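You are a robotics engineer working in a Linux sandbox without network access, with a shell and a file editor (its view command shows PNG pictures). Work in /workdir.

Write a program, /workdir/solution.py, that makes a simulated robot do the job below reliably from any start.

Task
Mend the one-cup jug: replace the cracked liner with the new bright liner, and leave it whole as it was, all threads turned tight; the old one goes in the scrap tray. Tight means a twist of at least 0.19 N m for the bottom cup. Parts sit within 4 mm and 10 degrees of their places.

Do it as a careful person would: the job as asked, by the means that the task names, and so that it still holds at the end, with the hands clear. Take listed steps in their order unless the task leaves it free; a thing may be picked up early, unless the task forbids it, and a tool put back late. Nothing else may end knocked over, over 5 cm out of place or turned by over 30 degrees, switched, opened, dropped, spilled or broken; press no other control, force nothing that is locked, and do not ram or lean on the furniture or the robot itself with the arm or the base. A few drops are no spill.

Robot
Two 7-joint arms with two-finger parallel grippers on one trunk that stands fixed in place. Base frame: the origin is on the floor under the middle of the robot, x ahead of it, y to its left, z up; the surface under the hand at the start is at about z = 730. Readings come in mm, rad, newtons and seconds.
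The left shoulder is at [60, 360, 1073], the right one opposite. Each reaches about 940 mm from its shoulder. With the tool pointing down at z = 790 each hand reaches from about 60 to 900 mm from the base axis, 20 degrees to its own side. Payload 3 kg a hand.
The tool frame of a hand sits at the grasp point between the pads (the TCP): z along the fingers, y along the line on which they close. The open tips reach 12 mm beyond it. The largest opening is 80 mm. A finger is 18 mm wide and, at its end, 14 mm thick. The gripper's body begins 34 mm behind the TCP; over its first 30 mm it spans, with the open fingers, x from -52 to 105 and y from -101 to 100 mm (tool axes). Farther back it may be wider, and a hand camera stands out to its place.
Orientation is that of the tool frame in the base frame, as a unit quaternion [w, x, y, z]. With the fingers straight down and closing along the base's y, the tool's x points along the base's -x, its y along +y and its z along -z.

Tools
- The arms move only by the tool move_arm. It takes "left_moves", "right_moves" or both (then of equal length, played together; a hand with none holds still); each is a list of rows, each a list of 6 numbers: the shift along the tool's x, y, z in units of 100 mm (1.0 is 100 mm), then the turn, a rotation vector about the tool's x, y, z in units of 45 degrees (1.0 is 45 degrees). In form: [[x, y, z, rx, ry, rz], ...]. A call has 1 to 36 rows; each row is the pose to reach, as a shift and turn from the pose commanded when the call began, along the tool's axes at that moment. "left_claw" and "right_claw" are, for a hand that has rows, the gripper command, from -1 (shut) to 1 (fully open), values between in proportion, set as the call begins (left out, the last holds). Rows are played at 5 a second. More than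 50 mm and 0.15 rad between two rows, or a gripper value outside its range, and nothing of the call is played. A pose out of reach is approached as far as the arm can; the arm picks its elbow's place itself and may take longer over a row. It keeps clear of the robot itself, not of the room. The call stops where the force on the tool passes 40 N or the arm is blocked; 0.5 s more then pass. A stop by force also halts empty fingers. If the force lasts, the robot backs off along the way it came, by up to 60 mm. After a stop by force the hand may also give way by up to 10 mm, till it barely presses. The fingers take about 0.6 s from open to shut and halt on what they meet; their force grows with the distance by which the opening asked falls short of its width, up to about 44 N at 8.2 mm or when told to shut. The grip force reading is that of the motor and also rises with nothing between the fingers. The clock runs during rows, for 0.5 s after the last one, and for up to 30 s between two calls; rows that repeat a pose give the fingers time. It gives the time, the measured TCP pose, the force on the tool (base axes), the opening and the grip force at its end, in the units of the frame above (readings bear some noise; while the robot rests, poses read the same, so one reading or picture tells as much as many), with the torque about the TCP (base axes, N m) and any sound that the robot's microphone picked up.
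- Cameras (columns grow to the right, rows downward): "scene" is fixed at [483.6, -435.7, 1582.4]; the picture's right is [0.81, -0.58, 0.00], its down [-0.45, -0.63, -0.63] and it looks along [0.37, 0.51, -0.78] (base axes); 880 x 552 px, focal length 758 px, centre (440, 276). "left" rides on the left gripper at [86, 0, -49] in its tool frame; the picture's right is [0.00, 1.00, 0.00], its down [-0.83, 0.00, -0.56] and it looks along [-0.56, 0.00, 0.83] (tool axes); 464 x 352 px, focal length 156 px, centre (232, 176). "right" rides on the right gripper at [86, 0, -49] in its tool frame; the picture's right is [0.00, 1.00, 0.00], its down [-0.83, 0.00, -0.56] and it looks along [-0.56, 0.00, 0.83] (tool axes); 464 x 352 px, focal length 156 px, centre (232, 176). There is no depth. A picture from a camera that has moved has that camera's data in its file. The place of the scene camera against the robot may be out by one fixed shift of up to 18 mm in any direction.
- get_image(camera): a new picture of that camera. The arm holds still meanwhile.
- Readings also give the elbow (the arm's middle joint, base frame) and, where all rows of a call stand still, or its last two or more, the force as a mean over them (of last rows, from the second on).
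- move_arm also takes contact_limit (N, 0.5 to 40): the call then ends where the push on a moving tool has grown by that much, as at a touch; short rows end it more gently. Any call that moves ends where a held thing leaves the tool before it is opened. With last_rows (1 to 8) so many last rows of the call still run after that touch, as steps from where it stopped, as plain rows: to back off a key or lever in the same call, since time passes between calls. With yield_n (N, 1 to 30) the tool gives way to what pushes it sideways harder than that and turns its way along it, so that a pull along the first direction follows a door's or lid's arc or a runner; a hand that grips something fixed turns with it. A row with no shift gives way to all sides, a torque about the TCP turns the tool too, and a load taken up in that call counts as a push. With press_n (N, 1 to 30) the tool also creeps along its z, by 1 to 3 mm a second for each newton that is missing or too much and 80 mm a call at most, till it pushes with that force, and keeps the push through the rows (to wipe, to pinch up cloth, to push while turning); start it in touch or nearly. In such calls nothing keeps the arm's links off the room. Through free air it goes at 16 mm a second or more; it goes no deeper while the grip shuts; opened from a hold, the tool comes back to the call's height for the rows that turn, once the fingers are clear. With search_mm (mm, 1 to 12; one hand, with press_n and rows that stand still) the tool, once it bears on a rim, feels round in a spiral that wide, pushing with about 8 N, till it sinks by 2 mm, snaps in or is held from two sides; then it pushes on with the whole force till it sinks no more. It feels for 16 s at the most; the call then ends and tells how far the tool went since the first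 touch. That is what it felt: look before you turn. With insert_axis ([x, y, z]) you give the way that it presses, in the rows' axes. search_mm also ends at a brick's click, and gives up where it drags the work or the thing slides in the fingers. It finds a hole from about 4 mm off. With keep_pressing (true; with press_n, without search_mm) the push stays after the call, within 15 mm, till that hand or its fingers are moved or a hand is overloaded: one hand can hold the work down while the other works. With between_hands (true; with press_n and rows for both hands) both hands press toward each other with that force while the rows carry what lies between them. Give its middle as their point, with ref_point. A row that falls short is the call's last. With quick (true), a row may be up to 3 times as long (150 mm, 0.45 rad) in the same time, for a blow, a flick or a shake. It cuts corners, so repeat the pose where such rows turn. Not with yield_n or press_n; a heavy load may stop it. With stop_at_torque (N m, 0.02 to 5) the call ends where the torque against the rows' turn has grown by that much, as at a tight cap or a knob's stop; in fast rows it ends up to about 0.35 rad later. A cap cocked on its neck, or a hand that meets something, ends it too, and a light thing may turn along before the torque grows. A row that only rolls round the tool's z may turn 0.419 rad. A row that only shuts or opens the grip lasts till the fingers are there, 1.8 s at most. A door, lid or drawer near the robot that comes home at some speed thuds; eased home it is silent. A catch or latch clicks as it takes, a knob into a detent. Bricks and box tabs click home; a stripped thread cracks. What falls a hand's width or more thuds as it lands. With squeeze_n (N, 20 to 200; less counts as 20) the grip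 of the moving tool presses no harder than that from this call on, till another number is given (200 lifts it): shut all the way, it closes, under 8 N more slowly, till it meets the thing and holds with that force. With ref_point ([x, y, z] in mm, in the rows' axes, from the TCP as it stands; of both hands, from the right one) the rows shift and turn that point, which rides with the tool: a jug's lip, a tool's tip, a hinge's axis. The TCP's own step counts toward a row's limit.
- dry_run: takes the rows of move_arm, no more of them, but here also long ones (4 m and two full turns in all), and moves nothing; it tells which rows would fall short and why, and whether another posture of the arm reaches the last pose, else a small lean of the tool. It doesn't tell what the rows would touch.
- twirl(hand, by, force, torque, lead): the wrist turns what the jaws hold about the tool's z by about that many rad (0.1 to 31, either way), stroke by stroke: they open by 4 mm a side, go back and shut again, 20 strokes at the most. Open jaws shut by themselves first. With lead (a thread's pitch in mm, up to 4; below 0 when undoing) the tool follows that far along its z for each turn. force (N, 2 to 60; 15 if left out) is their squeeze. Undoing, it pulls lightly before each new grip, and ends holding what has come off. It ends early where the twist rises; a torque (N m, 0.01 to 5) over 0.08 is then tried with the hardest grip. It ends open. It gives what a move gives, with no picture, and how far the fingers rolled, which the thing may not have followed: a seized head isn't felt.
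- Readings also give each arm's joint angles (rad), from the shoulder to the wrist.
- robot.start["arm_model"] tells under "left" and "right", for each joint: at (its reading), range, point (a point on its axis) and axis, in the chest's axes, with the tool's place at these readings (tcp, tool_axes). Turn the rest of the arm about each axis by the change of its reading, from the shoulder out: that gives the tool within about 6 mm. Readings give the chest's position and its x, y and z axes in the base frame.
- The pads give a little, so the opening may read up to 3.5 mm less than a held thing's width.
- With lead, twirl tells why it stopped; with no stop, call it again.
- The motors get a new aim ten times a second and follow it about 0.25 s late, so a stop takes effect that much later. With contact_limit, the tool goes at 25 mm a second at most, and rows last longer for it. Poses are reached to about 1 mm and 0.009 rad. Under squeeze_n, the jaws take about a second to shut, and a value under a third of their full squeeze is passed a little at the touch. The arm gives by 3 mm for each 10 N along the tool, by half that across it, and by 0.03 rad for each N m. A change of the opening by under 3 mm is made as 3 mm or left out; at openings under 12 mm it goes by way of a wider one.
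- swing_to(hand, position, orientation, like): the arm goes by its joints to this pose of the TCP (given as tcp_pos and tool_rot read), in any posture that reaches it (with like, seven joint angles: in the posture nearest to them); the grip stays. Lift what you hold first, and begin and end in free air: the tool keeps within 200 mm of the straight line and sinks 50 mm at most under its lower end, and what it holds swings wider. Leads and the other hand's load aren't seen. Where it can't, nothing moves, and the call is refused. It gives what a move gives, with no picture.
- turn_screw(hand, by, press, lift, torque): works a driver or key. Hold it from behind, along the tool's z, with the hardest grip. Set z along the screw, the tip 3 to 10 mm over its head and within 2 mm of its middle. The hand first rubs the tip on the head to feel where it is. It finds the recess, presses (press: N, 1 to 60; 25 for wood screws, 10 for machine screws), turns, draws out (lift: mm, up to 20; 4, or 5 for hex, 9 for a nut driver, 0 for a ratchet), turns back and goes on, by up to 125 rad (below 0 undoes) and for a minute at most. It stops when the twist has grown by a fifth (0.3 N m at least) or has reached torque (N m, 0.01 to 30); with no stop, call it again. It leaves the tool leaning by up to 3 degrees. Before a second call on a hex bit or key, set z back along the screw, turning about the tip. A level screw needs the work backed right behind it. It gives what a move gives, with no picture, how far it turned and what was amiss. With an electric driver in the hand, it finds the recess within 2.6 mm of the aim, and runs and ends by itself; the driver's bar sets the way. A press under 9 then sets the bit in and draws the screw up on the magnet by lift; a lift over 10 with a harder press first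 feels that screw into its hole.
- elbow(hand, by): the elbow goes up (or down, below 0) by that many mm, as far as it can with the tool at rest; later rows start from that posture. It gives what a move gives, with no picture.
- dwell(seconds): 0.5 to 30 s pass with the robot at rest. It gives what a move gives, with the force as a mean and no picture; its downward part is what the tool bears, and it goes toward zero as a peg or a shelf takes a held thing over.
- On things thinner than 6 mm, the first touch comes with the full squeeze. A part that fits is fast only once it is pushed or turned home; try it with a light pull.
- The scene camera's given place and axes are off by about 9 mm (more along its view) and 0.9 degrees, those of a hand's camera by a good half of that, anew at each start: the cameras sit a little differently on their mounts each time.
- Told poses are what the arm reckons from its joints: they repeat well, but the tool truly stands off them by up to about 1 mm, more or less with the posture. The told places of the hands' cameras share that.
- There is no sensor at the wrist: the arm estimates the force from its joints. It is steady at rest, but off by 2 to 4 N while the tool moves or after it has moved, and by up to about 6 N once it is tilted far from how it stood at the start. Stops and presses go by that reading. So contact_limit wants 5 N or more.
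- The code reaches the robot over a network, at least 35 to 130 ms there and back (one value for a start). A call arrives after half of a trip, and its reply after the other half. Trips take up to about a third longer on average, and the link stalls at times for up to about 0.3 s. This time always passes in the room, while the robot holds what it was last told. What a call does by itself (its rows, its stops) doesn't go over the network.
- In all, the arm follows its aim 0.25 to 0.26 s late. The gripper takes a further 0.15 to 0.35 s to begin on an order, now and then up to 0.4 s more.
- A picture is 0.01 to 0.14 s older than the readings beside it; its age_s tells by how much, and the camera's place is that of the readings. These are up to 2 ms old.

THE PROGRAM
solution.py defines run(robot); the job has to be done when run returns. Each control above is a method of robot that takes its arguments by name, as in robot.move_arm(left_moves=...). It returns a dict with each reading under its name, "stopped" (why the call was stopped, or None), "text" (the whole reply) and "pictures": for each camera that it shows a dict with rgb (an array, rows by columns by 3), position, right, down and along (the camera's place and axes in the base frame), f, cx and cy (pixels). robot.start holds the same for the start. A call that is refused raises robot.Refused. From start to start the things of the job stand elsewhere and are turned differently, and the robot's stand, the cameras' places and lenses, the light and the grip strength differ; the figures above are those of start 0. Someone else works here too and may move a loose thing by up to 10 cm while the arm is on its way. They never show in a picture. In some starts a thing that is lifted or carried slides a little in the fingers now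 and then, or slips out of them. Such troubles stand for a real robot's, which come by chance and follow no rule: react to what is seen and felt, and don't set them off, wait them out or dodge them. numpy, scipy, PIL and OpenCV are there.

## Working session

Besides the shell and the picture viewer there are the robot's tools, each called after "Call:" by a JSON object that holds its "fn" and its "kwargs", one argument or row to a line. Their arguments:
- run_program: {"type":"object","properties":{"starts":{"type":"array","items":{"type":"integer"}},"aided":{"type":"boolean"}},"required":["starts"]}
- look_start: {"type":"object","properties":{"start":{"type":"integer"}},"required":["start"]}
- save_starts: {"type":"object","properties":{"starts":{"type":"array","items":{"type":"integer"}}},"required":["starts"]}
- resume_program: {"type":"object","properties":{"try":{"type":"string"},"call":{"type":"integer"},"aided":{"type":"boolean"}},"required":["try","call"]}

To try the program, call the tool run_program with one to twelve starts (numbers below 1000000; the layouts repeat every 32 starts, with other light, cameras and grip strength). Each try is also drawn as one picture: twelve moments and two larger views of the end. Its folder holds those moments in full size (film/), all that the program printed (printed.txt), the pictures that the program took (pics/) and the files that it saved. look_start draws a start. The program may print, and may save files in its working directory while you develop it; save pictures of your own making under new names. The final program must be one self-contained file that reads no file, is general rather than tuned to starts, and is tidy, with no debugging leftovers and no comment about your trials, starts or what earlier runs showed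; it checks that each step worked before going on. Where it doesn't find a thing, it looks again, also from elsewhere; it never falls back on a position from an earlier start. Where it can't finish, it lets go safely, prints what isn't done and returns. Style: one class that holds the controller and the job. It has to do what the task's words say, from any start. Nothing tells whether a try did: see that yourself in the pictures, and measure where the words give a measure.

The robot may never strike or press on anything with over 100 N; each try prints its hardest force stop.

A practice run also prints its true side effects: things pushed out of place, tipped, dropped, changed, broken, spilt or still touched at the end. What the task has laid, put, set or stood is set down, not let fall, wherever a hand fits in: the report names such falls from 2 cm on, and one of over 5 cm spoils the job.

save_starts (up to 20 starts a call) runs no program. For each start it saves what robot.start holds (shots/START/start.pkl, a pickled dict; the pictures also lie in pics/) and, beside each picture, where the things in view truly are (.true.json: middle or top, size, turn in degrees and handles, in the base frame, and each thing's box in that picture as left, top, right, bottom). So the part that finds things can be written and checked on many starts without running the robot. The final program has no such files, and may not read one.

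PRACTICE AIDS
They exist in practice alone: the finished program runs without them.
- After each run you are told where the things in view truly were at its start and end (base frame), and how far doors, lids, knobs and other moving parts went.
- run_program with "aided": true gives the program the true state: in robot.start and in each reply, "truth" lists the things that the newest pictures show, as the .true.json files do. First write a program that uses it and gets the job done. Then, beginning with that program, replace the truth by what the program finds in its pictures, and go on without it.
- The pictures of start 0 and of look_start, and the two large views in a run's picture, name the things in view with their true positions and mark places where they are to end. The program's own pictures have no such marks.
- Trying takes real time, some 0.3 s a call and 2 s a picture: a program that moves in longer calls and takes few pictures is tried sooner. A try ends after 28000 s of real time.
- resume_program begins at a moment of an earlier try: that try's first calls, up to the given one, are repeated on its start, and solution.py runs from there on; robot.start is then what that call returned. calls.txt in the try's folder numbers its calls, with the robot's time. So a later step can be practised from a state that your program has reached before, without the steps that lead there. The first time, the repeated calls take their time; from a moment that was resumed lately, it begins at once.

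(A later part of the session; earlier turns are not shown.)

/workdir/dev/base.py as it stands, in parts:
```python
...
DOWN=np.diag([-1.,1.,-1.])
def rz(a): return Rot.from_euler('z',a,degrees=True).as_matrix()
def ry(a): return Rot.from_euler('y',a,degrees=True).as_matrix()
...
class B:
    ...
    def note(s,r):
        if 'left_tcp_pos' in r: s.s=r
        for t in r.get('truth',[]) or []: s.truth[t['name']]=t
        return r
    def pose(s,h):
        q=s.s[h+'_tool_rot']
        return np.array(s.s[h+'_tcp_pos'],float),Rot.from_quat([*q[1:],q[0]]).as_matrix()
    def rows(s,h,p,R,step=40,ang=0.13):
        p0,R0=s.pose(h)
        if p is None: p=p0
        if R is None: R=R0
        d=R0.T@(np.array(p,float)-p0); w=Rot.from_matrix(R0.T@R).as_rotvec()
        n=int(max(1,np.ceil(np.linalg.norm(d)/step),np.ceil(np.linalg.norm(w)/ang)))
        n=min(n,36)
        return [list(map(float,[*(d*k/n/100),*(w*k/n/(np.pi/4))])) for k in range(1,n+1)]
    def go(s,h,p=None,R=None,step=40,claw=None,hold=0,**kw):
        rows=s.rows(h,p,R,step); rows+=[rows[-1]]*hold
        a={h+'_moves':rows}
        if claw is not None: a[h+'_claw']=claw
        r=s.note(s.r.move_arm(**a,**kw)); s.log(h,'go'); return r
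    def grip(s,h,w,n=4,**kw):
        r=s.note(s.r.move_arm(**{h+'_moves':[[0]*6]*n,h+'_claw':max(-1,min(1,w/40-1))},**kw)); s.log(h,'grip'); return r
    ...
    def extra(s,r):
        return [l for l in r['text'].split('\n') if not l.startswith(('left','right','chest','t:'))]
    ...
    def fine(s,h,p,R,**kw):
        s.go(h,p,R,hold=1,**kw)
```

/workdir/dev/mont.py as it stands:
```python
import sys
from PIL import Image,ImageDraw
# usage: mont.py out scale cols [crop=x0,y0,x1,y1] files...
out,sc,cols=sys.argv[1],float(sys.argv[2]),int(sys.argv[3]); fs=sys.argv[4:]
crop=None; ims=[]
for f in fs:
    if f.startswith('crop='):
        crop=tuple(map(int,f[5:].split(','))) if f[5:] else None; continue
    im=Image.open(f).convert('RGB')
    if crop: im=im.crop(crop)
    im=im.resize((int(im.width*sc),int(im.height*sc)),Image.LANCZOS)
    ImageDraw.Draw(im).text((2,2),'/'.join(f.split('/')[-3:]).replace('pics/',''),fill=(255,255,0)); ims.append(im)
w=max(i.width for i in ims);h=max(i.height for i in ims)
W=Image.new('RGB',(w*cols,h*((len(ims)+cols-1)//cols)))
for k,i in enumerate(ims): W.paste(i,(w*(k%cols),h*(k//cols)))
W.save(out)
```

View /tmp/m.png

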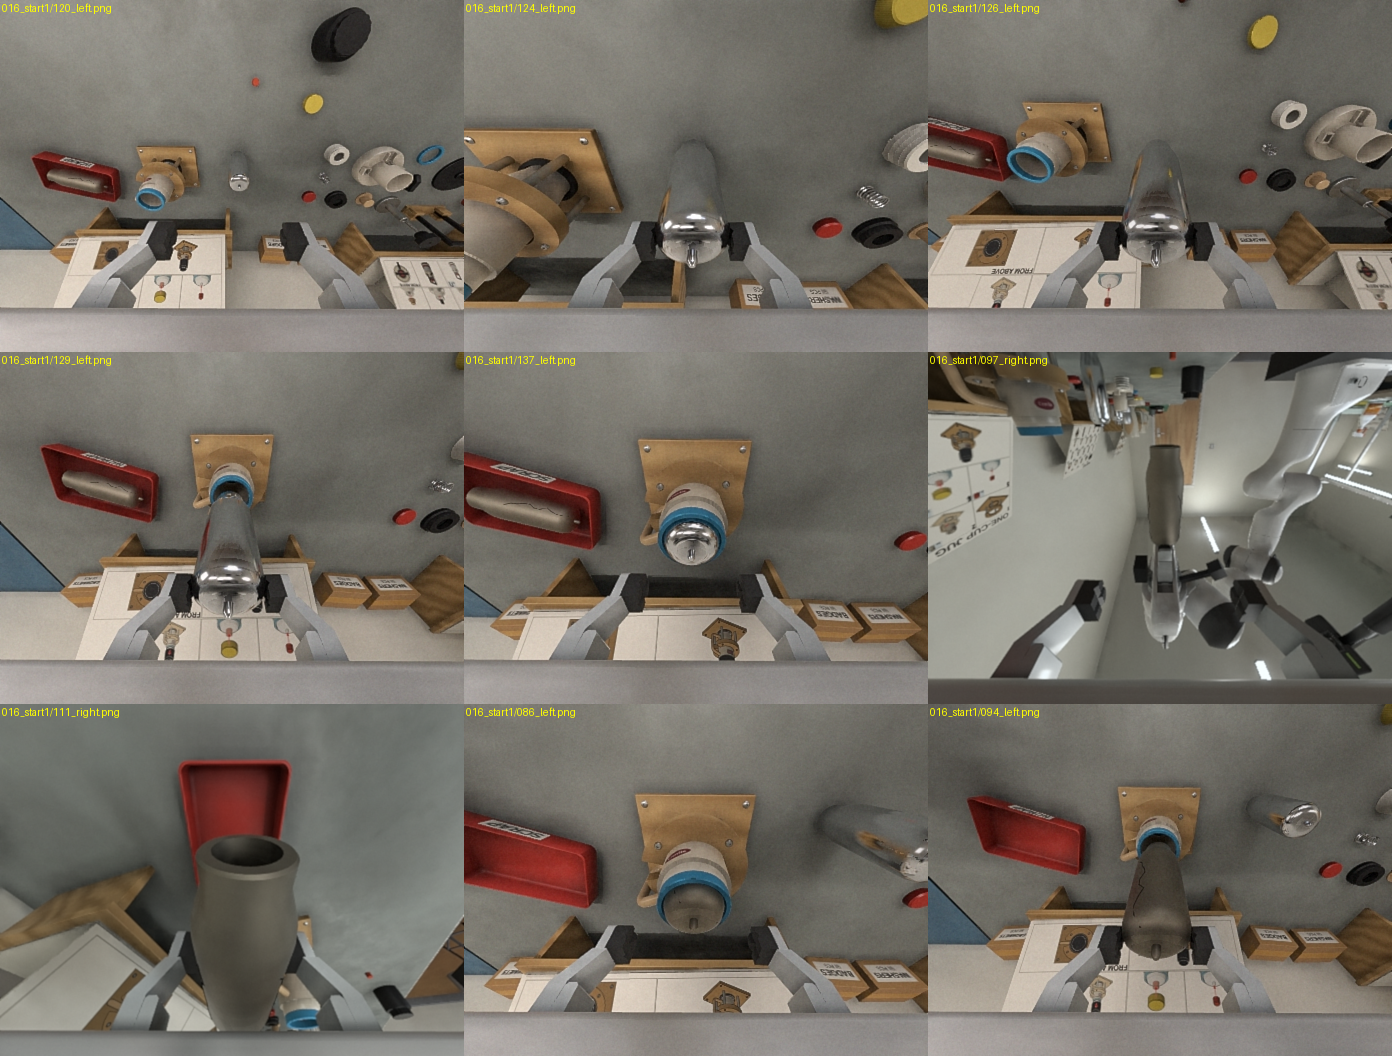

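```bash
cd /workdir; python dev/mont.py /tmp/m.png 0.72 5 crop=32,20,432,260 $(for i in 0 2 3 4 5 6 7 8 9 12 13 14 16 17 19 20 22 24 25 26 27 28 29 30 31; do echo shots/$i/pics/000_left.png; done)
```

```text
(no output)
```

View /tmp/m.png

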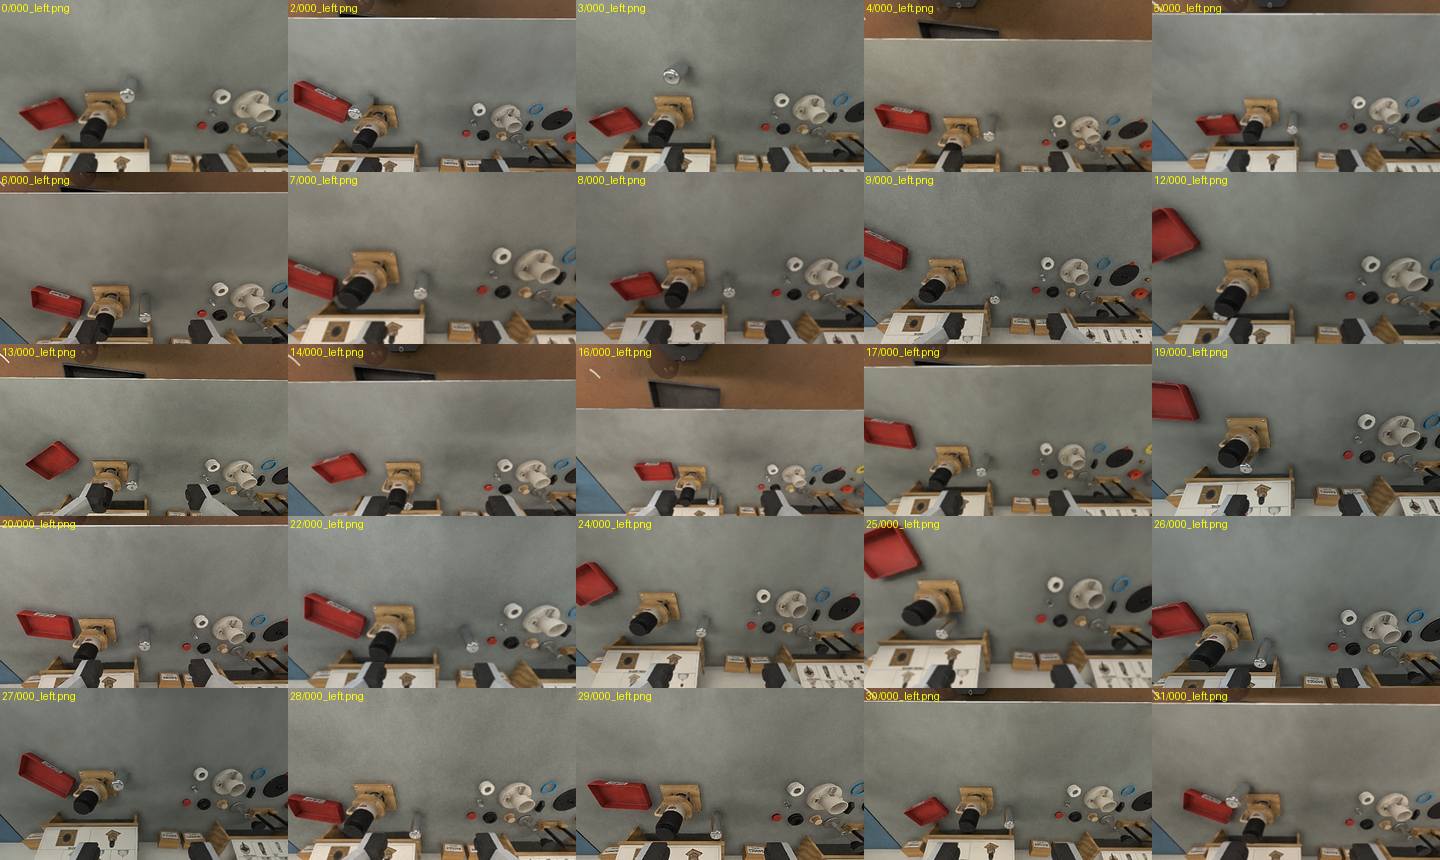

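```bash
cd /workdir; python - <<'E'
import json,glob
for s in range(32):
    T={}
    for f in glob.glob(f'shots/{s}/pics/*.true.json'):
        for t in json.load(open(f))['things']: T[t['name']]=t
    if 'leaflet' in T: print(s,T['leaflet'],T['bottom cup']['centre'])
E
python dev/mont.py /tmp/m.png 3 2 crop=150,150,350,320 runs/016_start1/pics/097_right.png crop=330,60,530,230 runs/016_start1/pics/098_scene.png crop= ; python dev/mont.py /tmp/m2.png 1.5 1 runs/016_start1/pics/098_scene.png
```

```text
7 {'name': 'leaflet', 'centre': [1009.0, -8.0, 973.0], 'size': [420.0, 193.0, 265.0], 'yaw': -90.0, 'tilt': 0, 'foot_top_z': [840.0, 1105.0], 'box': [18, 223, 223, 328]} [758.0, 30.0, 885.0]
22 {'name': 'leaflet', 'centre': [972.0, 80.0, 973.0], 'size': [420.0, 193.0, 265.0], 'yaw': -89.0, 'tilt': 0, 'foot_top_z': [840.0, 1105.0], 'box': [75, 233, 238, 315]} [708.0, 130.0, 885.0]
24 {'name': 'leaflet', 'centre': [974.0, -63.0, 973.0], 'size': [420.0, 193.0, 265.0], 'yaw': -91.0, 'tilt': 0, 'foot_top_z': [840.0, 1105.0], 'box': [25, 207, 208, 323]} [708.0, -20.0, 885.0]
25 {'name': 'leaflet', 'centre': [975.0, -24.0, 973.0], 'size': [420.0, 193.0, 265.0], 'yaw': -89.0, 'tilt': 0, 'foot_top_z': [840.0, 1105.0], 'box': [0, 200, 203, 336]} [708.0, 30.0, 885.0]
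26 {'name': 'leaflet', 'centre': [962.0, -7.0, 973.0], 'size': [420.0, 193.0, 265.0], 'yaw': -90.0, 'tilt': 0, 'foot_top_z': [840.0, 1105.0], 'box': [15, 243, 209, 329]} [708.0, 30.0, 885.0]
```

View /tmp/m2.png

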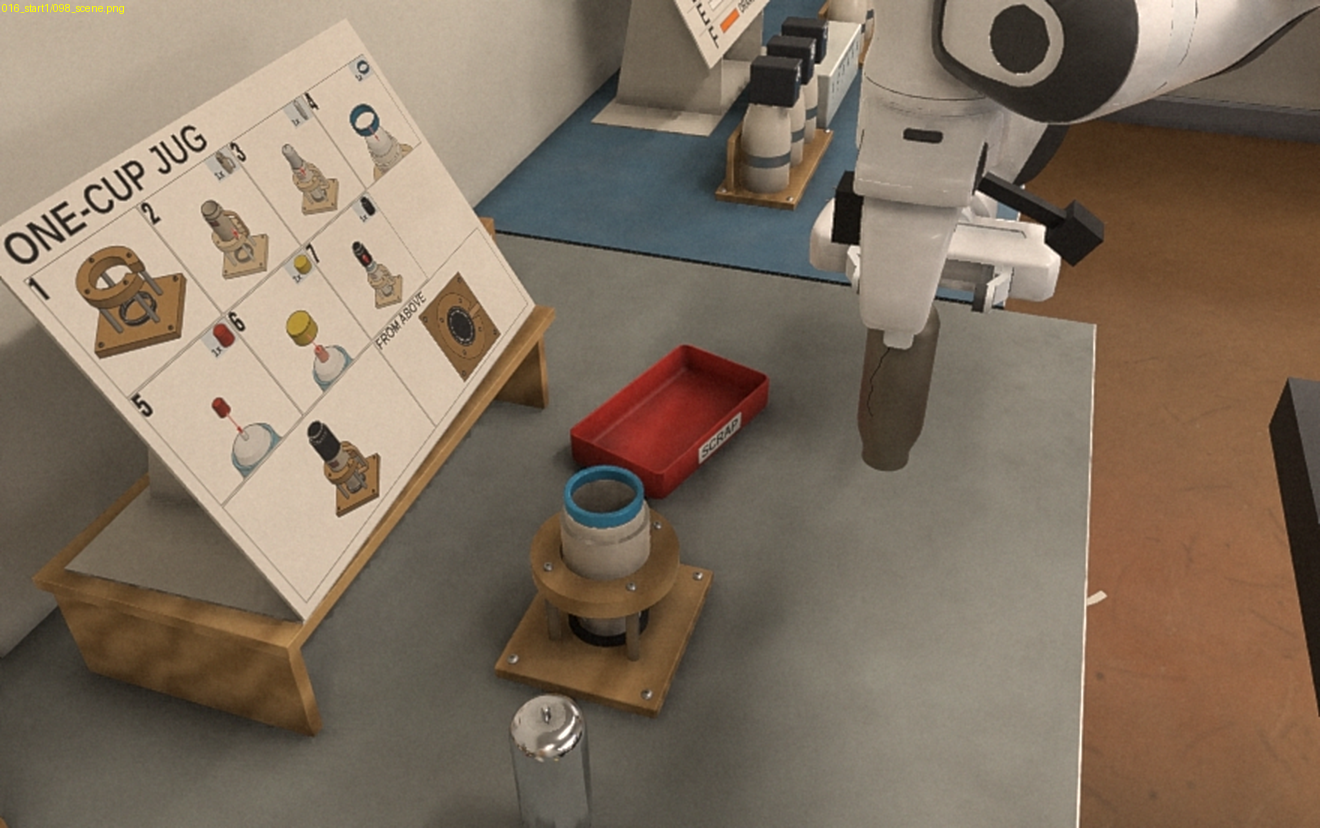

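```bash
cd /workdir; cat runs/016_start1/pics/098_scene.json | head -c 900; ls runs/016_start1/pics | tail -4; python - <<'E'
import json,numpy as np
np.set_printoptions(precision=0,suppress=True)
def ray(f,u,v,z):
    c=json.load(open(f)); c=c.get('camera',c) if isinstance(c.get('camera'),dict) else c
    d=np.array(c['along'])+np.array(c['right'])*(u-c['cx'])/c['f']+np.array(c['down'])*(v-c['cy'])/c['f']; p=np.array(c['position'])
    return p+d*(z-p[2])/d[2]
f='runs/016_start1/pics/098_scene.json'
try:
  for n,u,v,z in [('shelf L front top',297,647,840),('shelf R front top',554,310,840),('leg L foot',318,733,730),('leg R foot',548,407,730),('leaf L',305,618,842),('leaf R',535,305,842),('ring',604,491,873),('plate',497,670,742),('plate',655,708,742),('plate',712,572,742),('collar',531,552,825),('collar',680,558,825),('edge',1095,325,730),('edge',1080,820,730)]:
    print(n,ray(f,u/1.5,v/1.5,z)-[708,30,0])
except Exception as e: print(repr(e))
E
```

```text
{"position": [470.4, 616.6, 1390.3], "right": [-0.9499, -0.3125, 0.0], "down": [-0.1859, 0.565, -0.8039], "along": [0.2512, -0.7636, -0.5948], "f": 735.8, "cx": 440.0, "cy": 276.0, "age_s": 0.074}135_left.json
135_left.png
137_left.json
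137_left.png
shelf L front top [140. 197. 840.]
shelf R front top [ 144. -248.  840.]
leg L foot [155. 185. 730.]
leg R foot [ 153. -237.  730.]
leaf L [148. 175. 842.]
leaf R [ 164. -247.  842.]
ring [-10.  24. 873.]
plate [ 51. 100. 742.]
plate [-73.  96. 742.]
plate [-73. -50. 742.]
collar [ 38.  53. 825.]
collar [-68.  25. 825.]
edge [-372. -575.  730.]
edge [-370.   86.  730.]
```

```bash
cd /workdir; cat > dev/p1.py <<'E'
import json
class P(B):
    """aided pipeline: statistics of slips, and pictures for the vision work"""
    def log(s,h,tag): pass
    def pic(s,c,tag=''):
        r=s.note(s.r.get_image(camera=c)); s.seen={t['name'] for t in r.get('truth',[])}
        s.db.append(dict(tag=tag,hand=c,pic=r['pictures'][c],truth={k:dict(v) for k,v in s.truth.items()},seen=s.seen,pose=s.pose(c) if c!='scene' else None,width=s.s.get(c+'_width')))
    def say(s,tag,h,*names):
        r=s.s; print(tag,r['t'],r[h+'_tcp_pos'],'w',r[h+'_width'],'g',r[h+'_grip_force'],(r['stopped'] or '')[-45:],*[(n,s.truth[n]['centre'],s.truth[n]['tilt'],n in s.seen) for n in names])
    def c(s,n): return np.array(s.truth[n]['centre'][:2],float)
    def unwind(s,h):
        k=[k for k in s.s if 'allow' in k and k.startswith(h)][0]; up=s.s[k][0]
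        p,R=s.pose(h); a=np.arctan2(R[0,1],R[1,1]); want=4.36-up; a+=2*np.pi*np.round((want-a)/2/np.pi); n=int(abs(a)/0.3)+1
        s.note(s.r.move_arm(left_moves=[[0,0,0,0,0,-a*i/n/(np.pi/4)] for i in range(1,n+1)]))
    def held(s,h,w): return abs(s.s[h+'_width']-w)<4 and 'left the tool' not in (s.s['stopped'] or '')
    def carry(s,name,w,path,R,h='left'):
        for p in path:
            s.go(h,p,R,step=15,hold=1); s.pic(h,'carry '+name); t=s.truth[name]; d=s.pose(h)[0]-t['centre']
            if not s.held(h,w):
                s.say('LOST',h,name); s.grip(h,w+25,n=8); s.go(h,s.pose(h)[0]+[0,0,60],R); s.pic(h,'lost '+name); s.say('   then',h,name); return False
            if s.d0 is not None and (np.abs(d-s.d0).max()>1.6 or t['tilt']>2.5 and h=='left'): s.say('SLID %s'%(d-s.d0),h,name); s.d0=d
        return True
    def fetch(s,name,grip,w,op,sq,path,R=DOWN):
        h='left'
        for k in range(4):
            c=s.c(name); top=s.truth[name]['foot_top_z'][1]
            s.go(h,[*s.pose(h)[0][:2],max(s.pose(h)[0][2],960)],None); s.go(h,[*c,max(top+60,960)],R,claw=op/40-1,hold=1); s.pic(h,'far '+name)
            c1=s.c(name); s.go(h,[*c1,top+35],R,hold=1); s.pic(h,'near '+name); c2=s.c(name)
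            if np.linalg.norm(c2-c)>5: s.say('MOVED %s %s %s'%(c,c1,c2),h,name); continue
            t=s.truth[name]
            if t['tilt']>12: s.say('TILTED',h,name); raise SystemExit
            z=t['foot_top_z'][0]+grip; s.fine(h,[*c2,z+14],R); s.fine(h,[*c2,z],R,step=4,contact_limit=8); s.grip(h,0,n=3,squeeze_n=sq); s.pic(h,'gripped '+name); s.d0=s.pose(h)[0]-s.truth[name]['centre']
            if s.carry(name,w,path(c2,z),R): return
        raise SystemExit
    def setdown(s,name,p,op,R=DOWN,h='left'):
        s.fine(h,p+[0,0,8],R,step=5,contact_limit=6); 
        if not s.s['stopped']: s.go(h,p-[0,0,5],R,step=2,contact_limit=6)
        dz=s.pose(h)[0][2]-p[2]; s.grip(h,op); s.go(h,s.pose(h)[0]+[0,0,40],R,hold=1); s.pic(h,'set '+name); t=s.truth[name]
        print('set',name,'dz %.1f'%dz,np.round(t['centre'][:2]-p[:2],1),t['centre'][2],t['tilt'])
def run(robot):
    s=P(robot); s.db=[]; s.seen=set()
    try: job(s,robot)
    except SystemExit: print('GAVE UP')
    finally: pickle.dump(s.db,open('db.pkl','wb'))
def job(s,robot):
    h='left'; A=np.array
    s.go('right',[480,-330,1080],DOWN,hold=1); s.pic('right','survey')
    J=s.c('bottom cup'); s.J=J
    for d in ([-90,150],[0,170],[0,-20]): s.go(h,[*(J+d),1050],DOWN,hold=1); s.pic(h,'survey')
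    for a in (60,0,-60,-120):
        s.go(h,[*J,955 if a else 990],rz(a)@DOWN,hold=1); s.pic(h,'calib')
    s.go(h,[*J,955],DOWN,hold=1); s.pic(h,'calib')
    L=s.c('bright liner'); L0=L; Y0=s.c('scrap tray')
    spots=[A([x,y]) for x in (420,480,540) for y in range(60,460,20)]
    pick=lambda av,near: min([p for p in spots if all(np.linalg.norm(p-q)>r for q,r in av)],key=lambda p:np.linalg.norm(p-near))
    av=[(L,165),(J,190)]; cap=pick(av,J); pad=pick(av+[(cap,55)],J); cup=pick(av+[(cap,160),(pad,160)],J)
    s.fine(h,[*J,917.5],DOWN,step=8); s.grip(h,0,n=1,squeeze_n=30)
    for k in range(3):
        r=s.note(robot.twirl(hand=h,by=-25,force=30,lead=-3))
        if r['stopped']: break
    s.pic(h,'off'); p,R=s.pose(h); s.d0=p-s.truth['bottom cup']['centre']; g=p[2]-s.truth['bottom cup']['foot_top_z'][0]; s.say('off',h,'bottom cup')
    ok=s.carry('bottom cup',51,[p+[0,0,55]],R); s.unwind(h)
    via=lambda q:(lambda c,z:[[*c,1000],[*q,1000]])
    if not ok: s.fetch('bottom cup',67,51,72,30,via(cup))
    else: s.carry('bottom cup',51,[[*cup,1000]],DOWN)
    s.setdown('bottom cup',A([*cup,797]),70)
    via=lambda q:(lambda c,z:[[*c,940],[*q,940]])
    s.fetch('pressure pad',15,36.2,56,20,via(pad)); s.setdown('pressure pad',A([*pad,745]),56)
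    s.fetch('tip cap',13.5,13.1,30,20,via(cap)); s.setdown('tip cap',A([*cap,743.5]),30)
    SIDE=np.array([[0,0,-1],[-1,0,0],[0,1,0]],float).T
    s.go('right',[520,-300,1040],rz(90)@DOWN); s.go('right',[520,-200,975],SIDE)
    s.fetch('cracked liner',131.5,45,62,30,lambda c,z:[[*c,1020],[520,-60,1040]])
    s.pic('right','handover'); s.go('right',[520,-60,975],SIDE,step=15,hold=1); s.grip('right',0,n=3,squeeze_n=30); s.grip(h,70); s.go(h,[520,-60,1090],DOWN); s.go(h,[560,200,1060],DOWN)
    s.pic('right','handed'); s.d0=None
    s.go('right',[560,-200,950],rz(90)@DOWN,step=20,hold=1); s.pic('right','tray'); t=s.truth['scrap tray']; R=rz(t['yaw']+180)@DOWN; c=s.c('scrap tray')
    s.go('right',[*(c-[30,0]),920],R,hold=1); s.pic('right','tray'); c=s.c('scrap tray'); print('tray moved',c-Y0)
    s.setdown('cracked liner',A([*c,757.5]),56,R,'right'); s.go('right',[*(c-[30,0]),950],R); s.pic('right','tray'); print('tray moved',s.c('scrap tray')-Y0)
    s.go('right',[480,-330,1080],DOWN)
    L=s.c('bright liner'); v=L-[60,360]; d=np.linalg.norm(v); R=DOWN
    if d>785: R=rz(np.degrees(np.arctan2(v[1],v[0]))+(15 if d>870 else 0))@ry(-(d-780)*0.3)@DOWN
    s.fetch('bright liner',125.5,45.8,72,30,lambda c,z:[[*c,1020],[*J,1020]],R); print('liner moved',s.c('bright liner')-L0,L-L0)
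    s.fine(h,[*J,1000],R); s.go(h,[*J,886+3*(d>785)],R,step=5,contact_limit=8); s.grip(h,60); s.go(h,[*J,925],DOWN,hold=1); s.pic(h,'ring'); s.say('in',h,'bright liner','centring ring')
    for a in (0,-90):
        R=rz(a)@DOWN; s.go(h,[*J,925],R); s.fine(h,[*J,886],R,step=10); s.fine(h,[*J,886],R); s.grip(h,0,n=2,squeeze_n=20); s.fine(h,[*J,889],R); s.go(h,[*J,885],R,step=2,contact_limit=6); s.grip(h,60); s.go(h,[*J,925],R,hold=1); s.pic(h,'ring'); s.say('centred',h,'bright liner','centring ring')
    via=lambda c,z:[[*c,940],[*J,940]]
    s.fetch('tip cap',13.5,13.1,30,20,via); s.setdown('tip cap',A([*s.c('bright liner'),897.5]),30)
    s.fetch('pressure pad',15,36.2,56,20,via); s.setdown('pressure pad',A([*s.c('tip cap'),899]),56)
    s.fetch('bottom cup',67,51,72,30,lambda c,z:[[*c,990],[*J,990]])
    s.fine(h,[*J,945],DOWN); s.go(h,[*J,915],DOWN,step=2,contact_limit=6); s.pic(h,'cup on'); s.say('cup on',h,'bottom cup','centring ring')
    for k in range(3):
        r=s.note(robot.twirl(hand=h,by=22,force=20,lead=3,torque=0.5)); print(s.extra(r))
        if r['stopped']: break
    s.go(h,s.pose(h)[0]+[0,0,60],None,hold=1); s.pic(h,'end'); s.say('end',h,'bottom cup'); print(s.truth['bottom cup']['yaw']-s.truth['one-cup jug']['yaw'],s.truth['one-cup jug']['yaw'])
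E
cat dev/base.py dev/p1.py > solution.py
```

```text
(no output)
```

Call:
{"fn": "run_program", "kwargs": {
  "starts": [0,2,4,6],
  "aided": true
}}

```text
start 0: the program ran to its end; ended at 136 s after 84 calls; force stops 0; side effects: none; picture: runs/023_start0/film.png
truly, at the start (base frame, mm): one-cup jug middle [758.0, 59.0, 802.0], turned -90.0 degrees; bright liner middle [651.0, 187.0, 799.0], turned -21.0 degrees; bottom cup middle [758.0, 80.0, 885.0], turned -90.0 degrees; scrap top [793.0, -166.0, 734.0], turned -73.0 degrees
truly, at the end (base frame, mm): one-cup jug middle [767.0, 61.0, 805.0], turned -66.0 degrees; bright liner middle [651.0, 187.0, 799.0], turned -21.0 degrees; bottom cup middle [759.0, 68.0, 894.0], turned 170.0 degrees; scrap top [793.0, -166.0, 734.0], turned -73.0 degrees; leaflet middle [1013.0, 44.0, 973.0], turned -89.0 degrees; scrap tray middle [793.0, -166.0, 747.0], turned -73.0 degrees
off 74.5 [757.0, 79.0, 926.2] w 51.0 g 25.7 it has come off its thread and is still held ('bottom cup', [757.0, 79.0, 894.0], 0, True)
LOST 76.4 [756.7, 78.6, 982.3] w 38.4 g 0.0 l; the commanded pose is now the measured one ('bottom cup', [766.0, 72.0, 895.0], 7, True)
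   then 80.6 [756.6, 78.5, 1042.4] w 75.6 g 0.0  ('bottom cup', [766.0, 72.0, 895.0], 7, True)
LOST 91.6 [765.5, 72.0, 973.8] w 46.8 g 0.1 l; the commanded pose is now the measured one ('bottom cup', [762.0, 73.0, 895.0], 5, True)
   then 95.2 [765.0, 72.1, 1033.4] w 75.6 g 0.1  ('bottom cup', [762.0, 73.0, 895.0], 5, True)
LOST 104.2 [762.7, 72.5, 972.8] w 45.3 g 0.1 l; the commanded pose is now the measured one ('bottom cup', [758.0, 79.0, 889.0], 0, True)
   then 108.0 [762.5, 72.8, 1032.5] w 76.5 g 0.1  ('bottom cup', [758.0, 79.0, 889.0], 0, True)
LOST 118.0 [757.0, 78.9, 999.3] w 44.4 g 0.1 l; the commanded pose is now the measured one ('bottom cup', [760.0, 66.0, 894.0], 10, True)
   then 121.7 [757.0, 79.5, 1059.0] w 76.5 g 0.1  ('bottom cup', [760.0, 66.0, 894.0], 10, True)
LOST 131.6 [759.9, 66.7, 983.1] w 33.3 g 0.0 l; the commanded pose is now the measured one ('bottom cup', [759.0, 68.0, 894.0], 8, True)
   then 135.5 [759.5, 66.8, 1042.8] w 75.9 g 0.0  ('bottom cup', [759.0, 68.0, 894.0], 8, True)
GAVE UP

start 2: the program crashed; ended at 117 s after 29 calls; force stops 0; side effects: rw cup is still touched; picture: runs/023_start2/film.png
truly, at the start (base frame, mm): one-cup jug middle [758.0, 60.0, 802.0], turned -90.0 degrees; bright liner middle [659.0, 64.0, 799.0], turned -125.0 degrees; bottom cup middle [758.0, 80.0, 885.0], turned -90.0 degrees; scrap top [683.0, -136.0, 734.0], turned -125.0 degrees; scrap tray middle [683.0, -136.0, 747.0], turned -125.0 degrees
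truly, at the end (base frame, mm): one-cup jug middle [767.0, 62.0, 802.0], turned -62.0 degrees; bright liner middle [659.0, 64.0, 799.0], turned -125.0 degrees; centring ring middle [757.0, 81.0, 868.0], turned -61.0 degrees; pressure pad middle [756.0, 80.0, 892.0], turned -62.0 degrees; bottom cup middle [419.0, 63.0, 967.0], turned 87.0 degrees; cracked liner middle [757.0, 80.0, 823.0], turned -62.0 degrees; scrap top [683.0, -136.0, 734.0], turned -125.0 degrees; scrap tray middle [683.0, -136.0, 747.0], turned -125.0 degrees
off 108.0 [757.2, 81.1, 932.3] w 50.8 g 26.2 it has come off its thread and is still held ('bottom cup', [757.0, 80.0, 898.0], 1, True)
Traceback (most recent call last):
  File "solution.py", line 88, in run
    try: job(s,robot)
         ~~~^^^^^^^^^
  File "solution.py", line 112, in job
    s.setdown('bottom cup',A([*cup,797]),70)
    ~~~~~~~~~^^^^^^^^^^^^^^^^^^^^^^^^^^^^^^^
  File "solution.py", line 82, in setdown
    s.fine(h,p+[0,0,8],R,step=5,contact_limit=6);
    ~~~~~~^^^^^^^^^^^^^^^^^^^^^^^^^^^^^^^^^^^^^^
  File "solution.py", line 46, in fine
    s.go(h,p,R,hold=1,**kw)
    ~~~~^^^^^^^^^^^^^^^^^^^
  File "solution.py", line 30, in go
    r=s.note(s.r.move_arm(**a,**kw)); s.log(h,'go'); return r
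             ~~~~~~~~~~~~^^^^^^^^^^
Refused: the rows must be a list of 1 to 36 entries

start 4: the program crashed; ended at 120 s after 29 calls; force stops 0; side effects: rw cup is still touched; picture: runs/023_start4/film.png
truly, at the start (base frame, mm): one-cup jug middle [758.0, 110.0, 802.0], turned -90.0 degrees; bright liner middle [692.0, 276.0, 799.0], turned -22.0 degrees; bottom cup middle [758.0, 130.0, 885.0], turned -90.0 degrees; scrap top [701.0, -105.0, 734.0], turned -104.0 degrees; scrap tray middle [701.0, -105.0, 747.0], turned -104.0 degrees
truly, at the end (base frame, mm): one-cup jug middle [767.0, 112.0, 802.0], turned -63.0 degrees; bright liner middle [692.0, 276.0, 799.0], turned -22.0 degrees; centring ring middle [758.0, 130.0, 868.0], turned -63.0 degrees; pressure pad middle [756.0, 130.0, 892.0], turned -64.0 degrees; bottom cup middle [542.0, 361.0, 966.0], turned 86.0 degrees; cracked liner middle [757.0, 130.0, 823.0], turned -64.0 degrees; scrap top [701.0, -105.0, 734.0], turned -104.0 degrees; pump bellows middle [708.0, 575.0, 744.0], turned -90.0 degrees; pump spring middle [783.0, 570.0, 743.0], turned -90.0 degrees
off 110.9 [757.8, 129.6, 930.8] w 50.8 g 26.2 it has come off its thread and is still held ('bottom cup', [758.0, 130.0, 897.0], 0, True)
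Traceback (most recent call last):
  File "solution.py", line 88, in run
    try: job(s,robot)
         ~~~^^^^^^^^^
  File "solution.py", line 112, in job
    s.setdown('bottom cup',A([*cup,797]),70)
    ~~~~~~~~~^^^^^^^^^^^^^^^^^^^^^^^^^^^^^^^
  File "solution.py", line 82, in setdown
    s.fine(h,p+[0,0,8],R,step=5,contact_limit=6);
    ~~~~~~^^^^^^^^^^^^^^^^^^^^^^^^^^^^^^^^^^^^^^
  File "solution.py", line 46, in fine
    s.go(h,p,R,hold=1,**kw)
    ~~~~^^^^^^^^^^^^^^^^^^^
  File "solution.py", line 30, in go
    r=s.note(s.r.move_arm(**a,**kw)); s.log(h,'go'); return r
             ~~~~~~~~~~~~^^^^^^^^^^
Refused: the rows must be a list of 1 to 36 entries

start 6: the program crashed; ended at 118 s after 29 calls; force stops 0; side effects: rw cup is still touched; picture: runs/023_start6/film.png
truly, at the start (base frame, mm): one-cup jug middle [758.0, 160.0, 802.0], turned -90.0 degrees; bright liner middle [751.0, 320.0, 799.0], turned 67.0 degrees; bottom cup middle [758.0, 180.0, 885.0], turned -90.0 degrees; scrap top [780.0, -55.0, 734.0], turned -115.0 degrees; scrap tray middle [780.0, -55.0, 747.0], turned -115.0 degrees
truly, at the end (base frame, mm): one-cup jug middle [767.0, 161.0, 802.0], turned -62.0 degrees; bright liner middle [751.0, 320.0, 799.0], turned 67.0 degrees; centring ring middle [757.0, 180.0, 868.0], turned -63.0 degrees; pressure pad middle [756.0, 180.0, 892.0], turned -62.0 degrees; bottom cup middle [541.0, 362.0, 965.0], turned 89.0 degrees; cracked liner middle [757.0, 180.0, 823.0], turned -62.0 degrees; scrap top [780.0, -55.0, 734.0], turned -115.0 degrees; pump bellows middle [708.0, 625.0, 744.0], turned -90.0 degrees; pump spring middle [783.0, 620.0, 743.0], turned -90.0 degrees
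off 109.2 [755.2, 180.6, 932.1] w 50.8 g 31.8 it has come off its thread and is still held ('bottom cup', [756.0, 180.0, 898.0], 0, True)
SLID [ 1.  -1.7  0.8] 117.6 [541.2, 360.9, 999.9] w 50.8 g 32.5  ('bottom cup', [541.0, 362.0, 965.0], 0, True)
Traceback (most recent call last):
  File "solution.py", line 88, in run
    try: job(s,robot)
         ~~~^^^^^^^^^
  File "solution.py", line 112, in job
    s.setdown('bottom cup',A([*cup,797]),70)
    ~~~~~~~~~^^^^^^^^^^^^^^^^^^^^^^^^^^^^^^^
  File "solution.py", line 82, in setdown
    s.fine(h,p+[0,0,8],R,step=5,contact_limit=6);
    ~~~~~~^^^^^^^^^^^^^^^^^^^^^^^^^^^^^^^^^^^^^^
  File "solution.py", line 46, in fine
    s.go(h,p,R,hold=1,**kw)
    ~~~~^^^^^^^^^^^^^^^^^^^
  File "solution.py", line 30, in go
    r=s.note(s.r.move_arm(**a,**kw)); s.log(h,'go'); return r
             ~~~~~~~~~~~~^^^^^^^^^^
Refused: the rows must be a list of 1 to 36 entries
```

```bash
cd /workdir; python - <<'E'
s=open('dev/base.py').read()
s=s.replace("n=min(n,36)","n=min(n,33)")
open('dev/base.py','w').write(s)
s=open('dev/p1.py').read()
s=s.replace("""    s.fine(h,[*J,917.5],DOWN,step=8); s.grip(h,0,n=1,squeeze_n=30)
    for k in range(3):
        r=s.note(robot.twirl(hand=h,by=-25,force=30,lead=-3))
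        if r['stopped']: break
""","""    s.roll(200); s.fine(h,[*J,917],None,step=8)
    for k in range(4):
        if k: s.grip(h,66,n=3); s.roll(280); s.fine(h,[*J,917+min(7,2.3*k)],None)
        s.grip(h,0,n=3,squeeze_n=30); s.roll(-280,lead=3); s.pic(h,'turn'); s.say('stroke',h,'bottom cup','one-cup jug'); print(s.s['left_joint angles'],s.s['left_ft_force'],s.s['left_torque'])
""")
s=s.replace("""    for k in range(3):
        r=s.note(robot.twirl(hand=h,by=22,force=20,lead=3,torque=0.5)); print(s.extra(r))
        if r['stopped']: break
""","""    s.roll(-80); z=s.pose(h)[0][2]
    for k in range(6):
        if k: s.grip(h,66,n=3); s.roll(-280); s.fine(h,[*J,max(917,z-2.3*k)],None)
        s.grip(h,0,n=3,squeeze_n=20); s.roll(280,lead=3,step=0.2,stop_at_torque=0.4); r=s.s; s.pic(h,'turn'); s.say('stroke',h,'bottom cup','one-cup jug'); print(s.s['left_ft_force'],s.s['left_torque'],s.truth['bottom cup']['yaw']-s.truth['one-cup jug']['yaw'])
        if r['stopped']: break
    s.grip(h,66,n=3); s.fine(h,[*J,917],None); s.grip(h,0,n=3); s.roll(-28,step=0.08); s.grip(h,66,n=3)
""")
s=s.replace("    def held(","""    def roll(s,deg,lead=0,step=0.35,**kw):
        a=np.radians(deg); n=int(abs(a)/step)+1
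        s.note(s.r.move_arm(left_moves=[[0,0,lead*deg/360*i/n/100,0,0,a*i/n/(np.pi/4)] for i in range(1,n+1)],**kw))
    def held(""")
open('dev/p1.py','w').write(s)
E
cat dev/base.py dev/p1.py > solution.py
```

```text
(no output)
```

Call:
{"fn": "run_program", "kwargs": {
  "starts": [0,4],
  "aided": true
}}

```text
start 0: the program ran to its end; ended at 387 s after 239 calls; force stops 0; side effects: none; picture: runs/024_start0/film.png
truly, at the start (base frame, mm): one-cup jug middle [758.0, 59.0, 802.0], turned -90.0 degrees; bright liner middle [651.0, 187.0, 799.0], turned -21.0 degrees; bottom cup middle [758.0, 80.0, 885.0], turned -90.0 degrees; scrap top [793.0, -166.0, 734.0], turned -73.0 degrees
truly, at the end (base frame, mm): one-cup jug middle [759.0, 60.0, 802.0], turned -88.0 degrees; bottom cup middle [758.0, 80.0, 885.0], turned 22.0 degrees; cracked liner middle [796.0, -162.0, 758.0], turned 17.0 degrees; scrap top [793.0, -166.0, 734.0], turned -73.0 degrees; leaflet middle [1013.0, 44.0, 973.0], turned -89.0 degrees; scrap tray middle [793.0, -166.0, 747.0], turned -73.0 degrees
, 0.4] [-0.01, -0.14, 0.02]
stroke 56.0 [757.7, 79.9, 923.2] w 50.7 g 26.3  ('bottom cup', [758.0, 79.0, 891.0], 0, True) ('one-cup jug', [767.0, 61.0, 802.0], 0, True)
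[0.476, 0.813, -0.14, 1.234, 0.115, 1.108, 1.723] [-0.1, 2.0, 0.2] [-0.01, 0.09, -0.04]
stroke 67.4 [757.6, 79.4, 927.1] w 51.0 g 27.0  ('bottom cup', [758.0, 79.0, 894.0], 0, True) ('one-cup jug', [767.0, 61.0, 802.0], 0, True)
[0.476, 0.806, -0.141, 1.237, 0.122, 1.108, 1.719] [-0.4, 0.6, -0.6] [-0.17, 0.08, -0.1]
off 67.4 [757.6, 79.4, 927.1] w 51.0 g 27.0  ('bottom cup', [758.0, 79.0, 894.0], 0, True)
set bottom cup dz 0.1 [1. 0.] 764.0 0
set pressure pad dz 3.2 [ 0. 10.] 738.0 0
set tip cap dz 0.8 [1. 0.] 736.0 0
tray moved [0. 0.]
set cracked liner dz 0.4 [3. 4.] 758.0 90
tray moved [0. 0.]
liner moved [ 106. -107.] [0. 0.]
in 228.7 [758.3, 79.6, 925.8] w 60.0 g 0.1  ('bright liner', [758.0, 80.0, 823.0], 0, True) ('centring ring', [758.0, 80.0, 868.0], 0, True)
centred 239.3 [758.6, 80.2, 925.4] w 59.7 g 0.0  ('bright liner', [758.0, 80.0, 823.0], 0, True) ('centring ring', [758.0, 80.0, 868.0], 0, True)
centred 252.2 [758.0, 80.6, 925.7] w 59.7 g 0.0  ('bright liner', [758.0, 80.0, 823.0], 0, True) ('centring ring', [758.0, 80.0, 868.0], 0, True)
SLID [ 1.2 -0.6  1.6] 270.9 [758.6, 79.3, 940.2] w 13.2 g 21.2  ('tip cap', [758.0, 79.0, 933.0], 1, True)
set tip cap dz -0.4 [0. 0.] 890.0 0
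set pressure pad dz -0.4 [1. 0.] 892.0 0
cup on 327.5 [758.6, 79.7, 924.3] w 50.7 g 27.4  the row's line, as far along as the tool got ('bottom cup', [758.0, 79.0, 892.0], 0, True) ('centring ring', [758.0, 79.0, 868.0], 0, True)
stroke 336.8 [758.3, 80.2, 922.3] w 50.7 g 22.9  ('bottom cup', [760.0, 80.0, 890.0], 0, True) ('one-cup jug', [749.0, 61.0, 802.0], 0, True)
[-0.8, 1.5, 4.3] [-0.26, 0.01, 0.03] 70.0
stroke 352.1 [758.0, 79.2, 920.2] w 50.7 g 16.8  ('bottom cup', [758.0, 79.0, 888.0], 1, True) ('one-cup jug', [749.0, 61.0, 802.0], 1, True)
[1.4, 2.1, 1.4] [-0.29, 0.06, 0.05] 150.0
stroke 366.4 [758.4, 79.1, 917.5] w 51.3 g 17.5  ('bottom cup', [759.0, 79.0, 886.0], 0, True) ('one-cup jug', [749.0, 61.0, 802.0], 0, True)
[0.3, 1.7, 0.0] [-0.32, -0.07, 0.05] 231.0
stroke 377.8 [758.4, 80.2, 916.4] w 50.7 g 17.5 d; the commanded pose is now the measured one ('bottom cup', [759.0, 79.0, 885.0], 0, True) ('one-cup jug', [750.0, 61.0, 802.0], 0, True)
[-0.2, 0.1, 1.2] [-0.17, -0.07, 0.16] 110.0
end 387.3 [757.5, 80.1, 976.9] w 65.7 g 0.2  ('bottom cup', [758.0, 80.0, 885.0], 0, True)
110.0 -88.0

start 4: the program ran to its end; ended at 399 s after 239 calls; force stops 0; side effects: none; picture: runs/024_start4/film.png
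truly, at the start (base frame, mm): one-cup jug middle [758.0, 110.0, 802.0], turned -90.0 degrees; bright liner middle [692.0, 276.0, 799.0], turned -22.0 degrees; bottom cup middle [758.0, 130.0, 885.0], turned -90.0 degrees; scrap top [701.0, -105.0, 734.0], turned -104.0 degrees; scrap tray middle [701.0, -105.0, 747.0], turned -104.0 degrees
truly, at the end (base frame, mm): one-cup jug middle [759.0, 110.0, 802.0], turned -87.0 degrees; bottom cup middle [758.0, 130.0, 885.0], turned 32.0 degrees; cracked liner middle [692.0, -101.0, 758.0], turned -14.0 degrees; scrap top [701.0, -105.0, 734.0], turned -104.0 degrees; leaflet middle [1023.0, 67.0, 973.0], turned -89.0 degrees; scrap tray middle [701.0, -105.0, 747.0], turned -104.0 degrees
2.0], 0, True)
[0.461, 0.747, -0.195, 1.36, 0.155, 1.051, 1.637] [-0.7, -1.0, 2.7] [0.22, -0.12, 0.15]
stroke 57.5 [758.1, 129.8, 924.7] w 50.8 g 26.3  ('bottom cup', [758.0, 131.0, 891.0], 0, True) ('one-cup jug', [767.0, 112.0, 802.0], 0, True)
[0.45, 0.742, -0.18, 1.36, 0.141, 1.051, 1.648] [0.3, -0.2, 1.1] [0.09, -0.06, 0.03]
stroke 69.2 [758.2, 129.3, 926.9] w 51.2 g 25.0  ('bottom cup', [759.0, 130.0, 894.0], 0, True) ('one-cup jug', [767.0, 111.0, 802.0], 0, True)
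[0.461, 0.742, -0.195, 1.358, 0.154, 1.054, 1.642] [-1.1, -1.5, 0.7] [0.2, 0.09, 0.22]
off 69.2 [758.2, 129.3, 926.9] w 51.2 g 25.0  ('bottom cup', [759.0, 130.0, 894.0], 0, True)
set bottom cup dz 0.4 [2. 0.] 764.0 0
set pressure pad dz -0.1 [0. 0.] 738.0 0
set tip cap dz -0.3 [0. 0.] 736.0 0
tray moved [0. 0.]
set cracked liner dz 0.1 [-9.  4.] 758.0 90
tray moved [0. 0.]
liner moved [  66. -147.] [0. 0.]
in 235.8 [757.5, 130.4, 925.6] w 60.1 g 0.0  ('bright liner', [759.0, 129.0, 823.0], 0, True) ('centring ring', [759.0, 129.0, 868.0], 0, True)
centred 246.2 [758.1, 130.0, 926.0] w 60.1 g 0.0  ('bright liner', [758.0, 129.0, 823.0], 0, True) ('centring ring', [759.0, 130.0, 868.0], 0, True)
centred 260.1 [758.2, 130.0, 925.2] w 60.1 g 0.0  ('bright liner', [758.0, 129.0, 823.0], 0, True) ('centring ring', [758.0, 129.0, 868.0], 0, True)
set tip cap dz -0.6 [0. 1.] 890.0 0
set pressure pad dz -0.6 [0. 0.] 892.0 0
cup on 336.0 [758.3, 130.1, 924.6] w 51.2 g 26.7  the row's line, as far along as the tool got ('bottom cup', [757.0, 130.0, 892.0], 0, True) ('centring ring', [757.0, 129.0, 868.0], 0, True)
stroke 348.9 [758.3, 129.7, 923.1] w 50.8 g 23.0  ('bottom cup', [759.0, 129.0, 890.0], 0, True) ('one-cup jug', [749.0, 111.0, 802.0], 0, True)
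[-2.6, 1.7, 6.1] [0.28, -0.18, 0.22] 71.0
stroke 363.3 [758.0, 129.9, 920.6] w 50.8 g 20.6  ('bottom cup', [758.0, 130.0, 888.0], 0, True) ('one-cup jug', [749.0, 111.0, 802.0], 0, True)
[0.3, -0.4, 1.5] [0.22, -0.05, 0.12] 150.0
stroke 377.3 [757.9, 129.4, 919.0] w 51.2 g 16.7  ('bottom cup', [758.0, 130.0, 886.0], 0, True) ('one-cup jug', [748.0, 111.0, 802.0], 0, True)
[-0.1, -1.2, 2.1] [-0.02, -0.12, 0.11] 230.0
stroke 389.2 [758.1, 129.7, 916.7] w 50.5 g 16.7 d; the commanded pose is now the measured one ('bottom cup', [758.0, 130.0, 885.0], 0, True) ('one-cup jug', [750.0, 111.0, 802.0], 0, True)
[-0.7, 0.0, 2.1] [0.1, -0.14, 0.25] 119.0
end 399.2 [757.9, 130.2, 977.1] w 65.7 g 0.0  ('bottom cup', [758.0, 130.0, 885.0], 0, True)
119.0 -87.0
```

```bash
cd /workdir; cat > dev/db.py <<'E'
import pickle,sys,numpy as np
np.set_printoptions(precision=1,suppress=True,linewidth=200)
db=pickle.load(open(sys.argv[1]+'/db.pkl','rb'))
for i,d in enumerate(db):
    for n in sys.argv[2:]:
        if n in d['tag']:
            k=[k for k in d['truth'] if n in k][0]; t=d['truth'][k]
            print(i,d['tag'],d['pose'][0],d['width'],t['centre'],t['tilt'],t['foot_top_z'],d['pose'][0]-t['centre'])
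E
python dev/db.py runs/024_start0 pad cap; du -sh runs/024_start0; df -h /workdir | tail -1
```

```text
17 far pressure pad [756.8  78.5 958.8] 55.8 [757.0, 79.0, 892.0] 0 [884.0, 900.0] [-0.2 -0.5 66.8]
18 near pressure pad [757.2  79.2 935.1] 55.8 [757.0, 79.0, 892.0] 0 [884.0, 900.0] [ 0.2  0.2 43.1]
19 gripped pressure pad [757.   78.9 898.6] 36.0 [757.0, 78.0, 892.0] 0 [884.0, 900.0] [0.  0.9 6.6]
20 carry pressure pad [757.2  79.4 940.6] 36.0 [757.0, 79.0, 934.0] 1 [926.0, 942.0] [0.2 0.4 6.6]
21 carry pressure pad [480.4  80.1 938.8] 36.0 [480.0, 80.0, 932.0] 1 [924.0, 940.0] [0.4 0.1 6.8]
22 set pressure pad [480.1  80.9 788.4] 55.5 [480.0, 90.0, 738.0] 0 [730.0, 746.0] [ 0.1 -9.1 50.4]
23 far tip cap [757.1  79.7 960.1] 31.5 [863.0, 500.0, 737.0] 0 [730.0, 744.0] [-105.9 -420.3  223.1]
24 near tip cap [757.1  79.6 931.7] 31.5 [863.0, 500.0, 737.0] 0 [730.0, 744.0] [-105.9 -420.4  194.7]
25 gripped tip cap [757.5  79.1 898.1] 13.2 [863.0, 500.0, 737.0] 0 [730.0, 744.0] [-105.5 -420.9  161.1]
26 carry tip cap [756.7  79.2 939.7] 13.2 [863.0, 500.0, 737.0] 0 [730.0, 744.0] [-106.3 -420.8  202.7]
27 carry tip cap [539.7  59.5 939.5] 13.2 [863.0, 500.0, 737.0] 0 [730.0, 744.0] [-323.3 -440.5  202.5]
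28 set tip cap [540.5  60.5 784.1] 30.0 [863.0, 500.0, 737.0] 0 [730.0, 744.0] [-322.5 -439.5   47.1]
48 far tip cap [540.6  60.2 959.7] 30.0 [863.0, 500.0, 737.0] 0 [730.0, 744.0] [-322.4 -439.8  222.7]
49 near tip cap [540.7  59.6 776.7] 30.0 [863.0, 500.0, 737.0] 0 [730.0, 744.0] [-322.3 -440.4   39.7]
50 gripped tip cap [540.4  59.9 742.6] 13.2 [863.0, 500.0, 737.0] 0 [730.0, 744.0] [-322.6 -440.1    5.6]
51 carry tip cap [541.3  60.1 940.2] 13.2 [863.0, 500.0, 737.0] 0 [730.0, 744.0] [-321.7 -439.9  203.2]
52 carry tip cap [758.6  79.3 940.2] 13.2 [863.0, 500.0, 737.0] 0 [730.0, 744.0] [-104.4 -420.7  203.2]
53 set tip cap [758.4  79.9 936.8] 30.0 [863.0, 500.0, 737.0] 0 [730.0, 744.0] [-104.6 -420.1  199.8]
54 far pressure pad [479.6  90.9 961.5] 56.1 [480.0, 90.0, 738.0] 0 [730.0, 746.0] [ -0.4   0.9 223.5]
55 near pressure pad [480.6  89.7 781. ] 56.1 [480.0, 90.0, 738.0] 0 [730.0, 746.0] [ 0.6 -0.3 43. ]
56 gripped pressure pad [480.1  89.6 745.5] 36.0 [480.0, 89.0, 739.0] 0 [731.0, 747.0] [0.1 0.6 6.5]
57 carry pressure pad [479.9  89.9 939.7] 36.0 [480.0, 90.0, 933.0] 0 [925.0, 941.0] [-0.1 -0.1  6.7]
58 carry pressure pad [758.3  80.3 939.4] 36.0 [758.0, 80.0, 933.0] 0 [925.0, 941.0] [0.3 0.3 6.4]
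59 set pressure pad [757.6  80.5 937.9] 56.1 [759.0, 80.0, 892.0] 0 [884.0, 900.0] [-1.4  0.5 45.9]
55M	runs/024_start0
/dev/vda        252G  2.0G   80G   3% /
```

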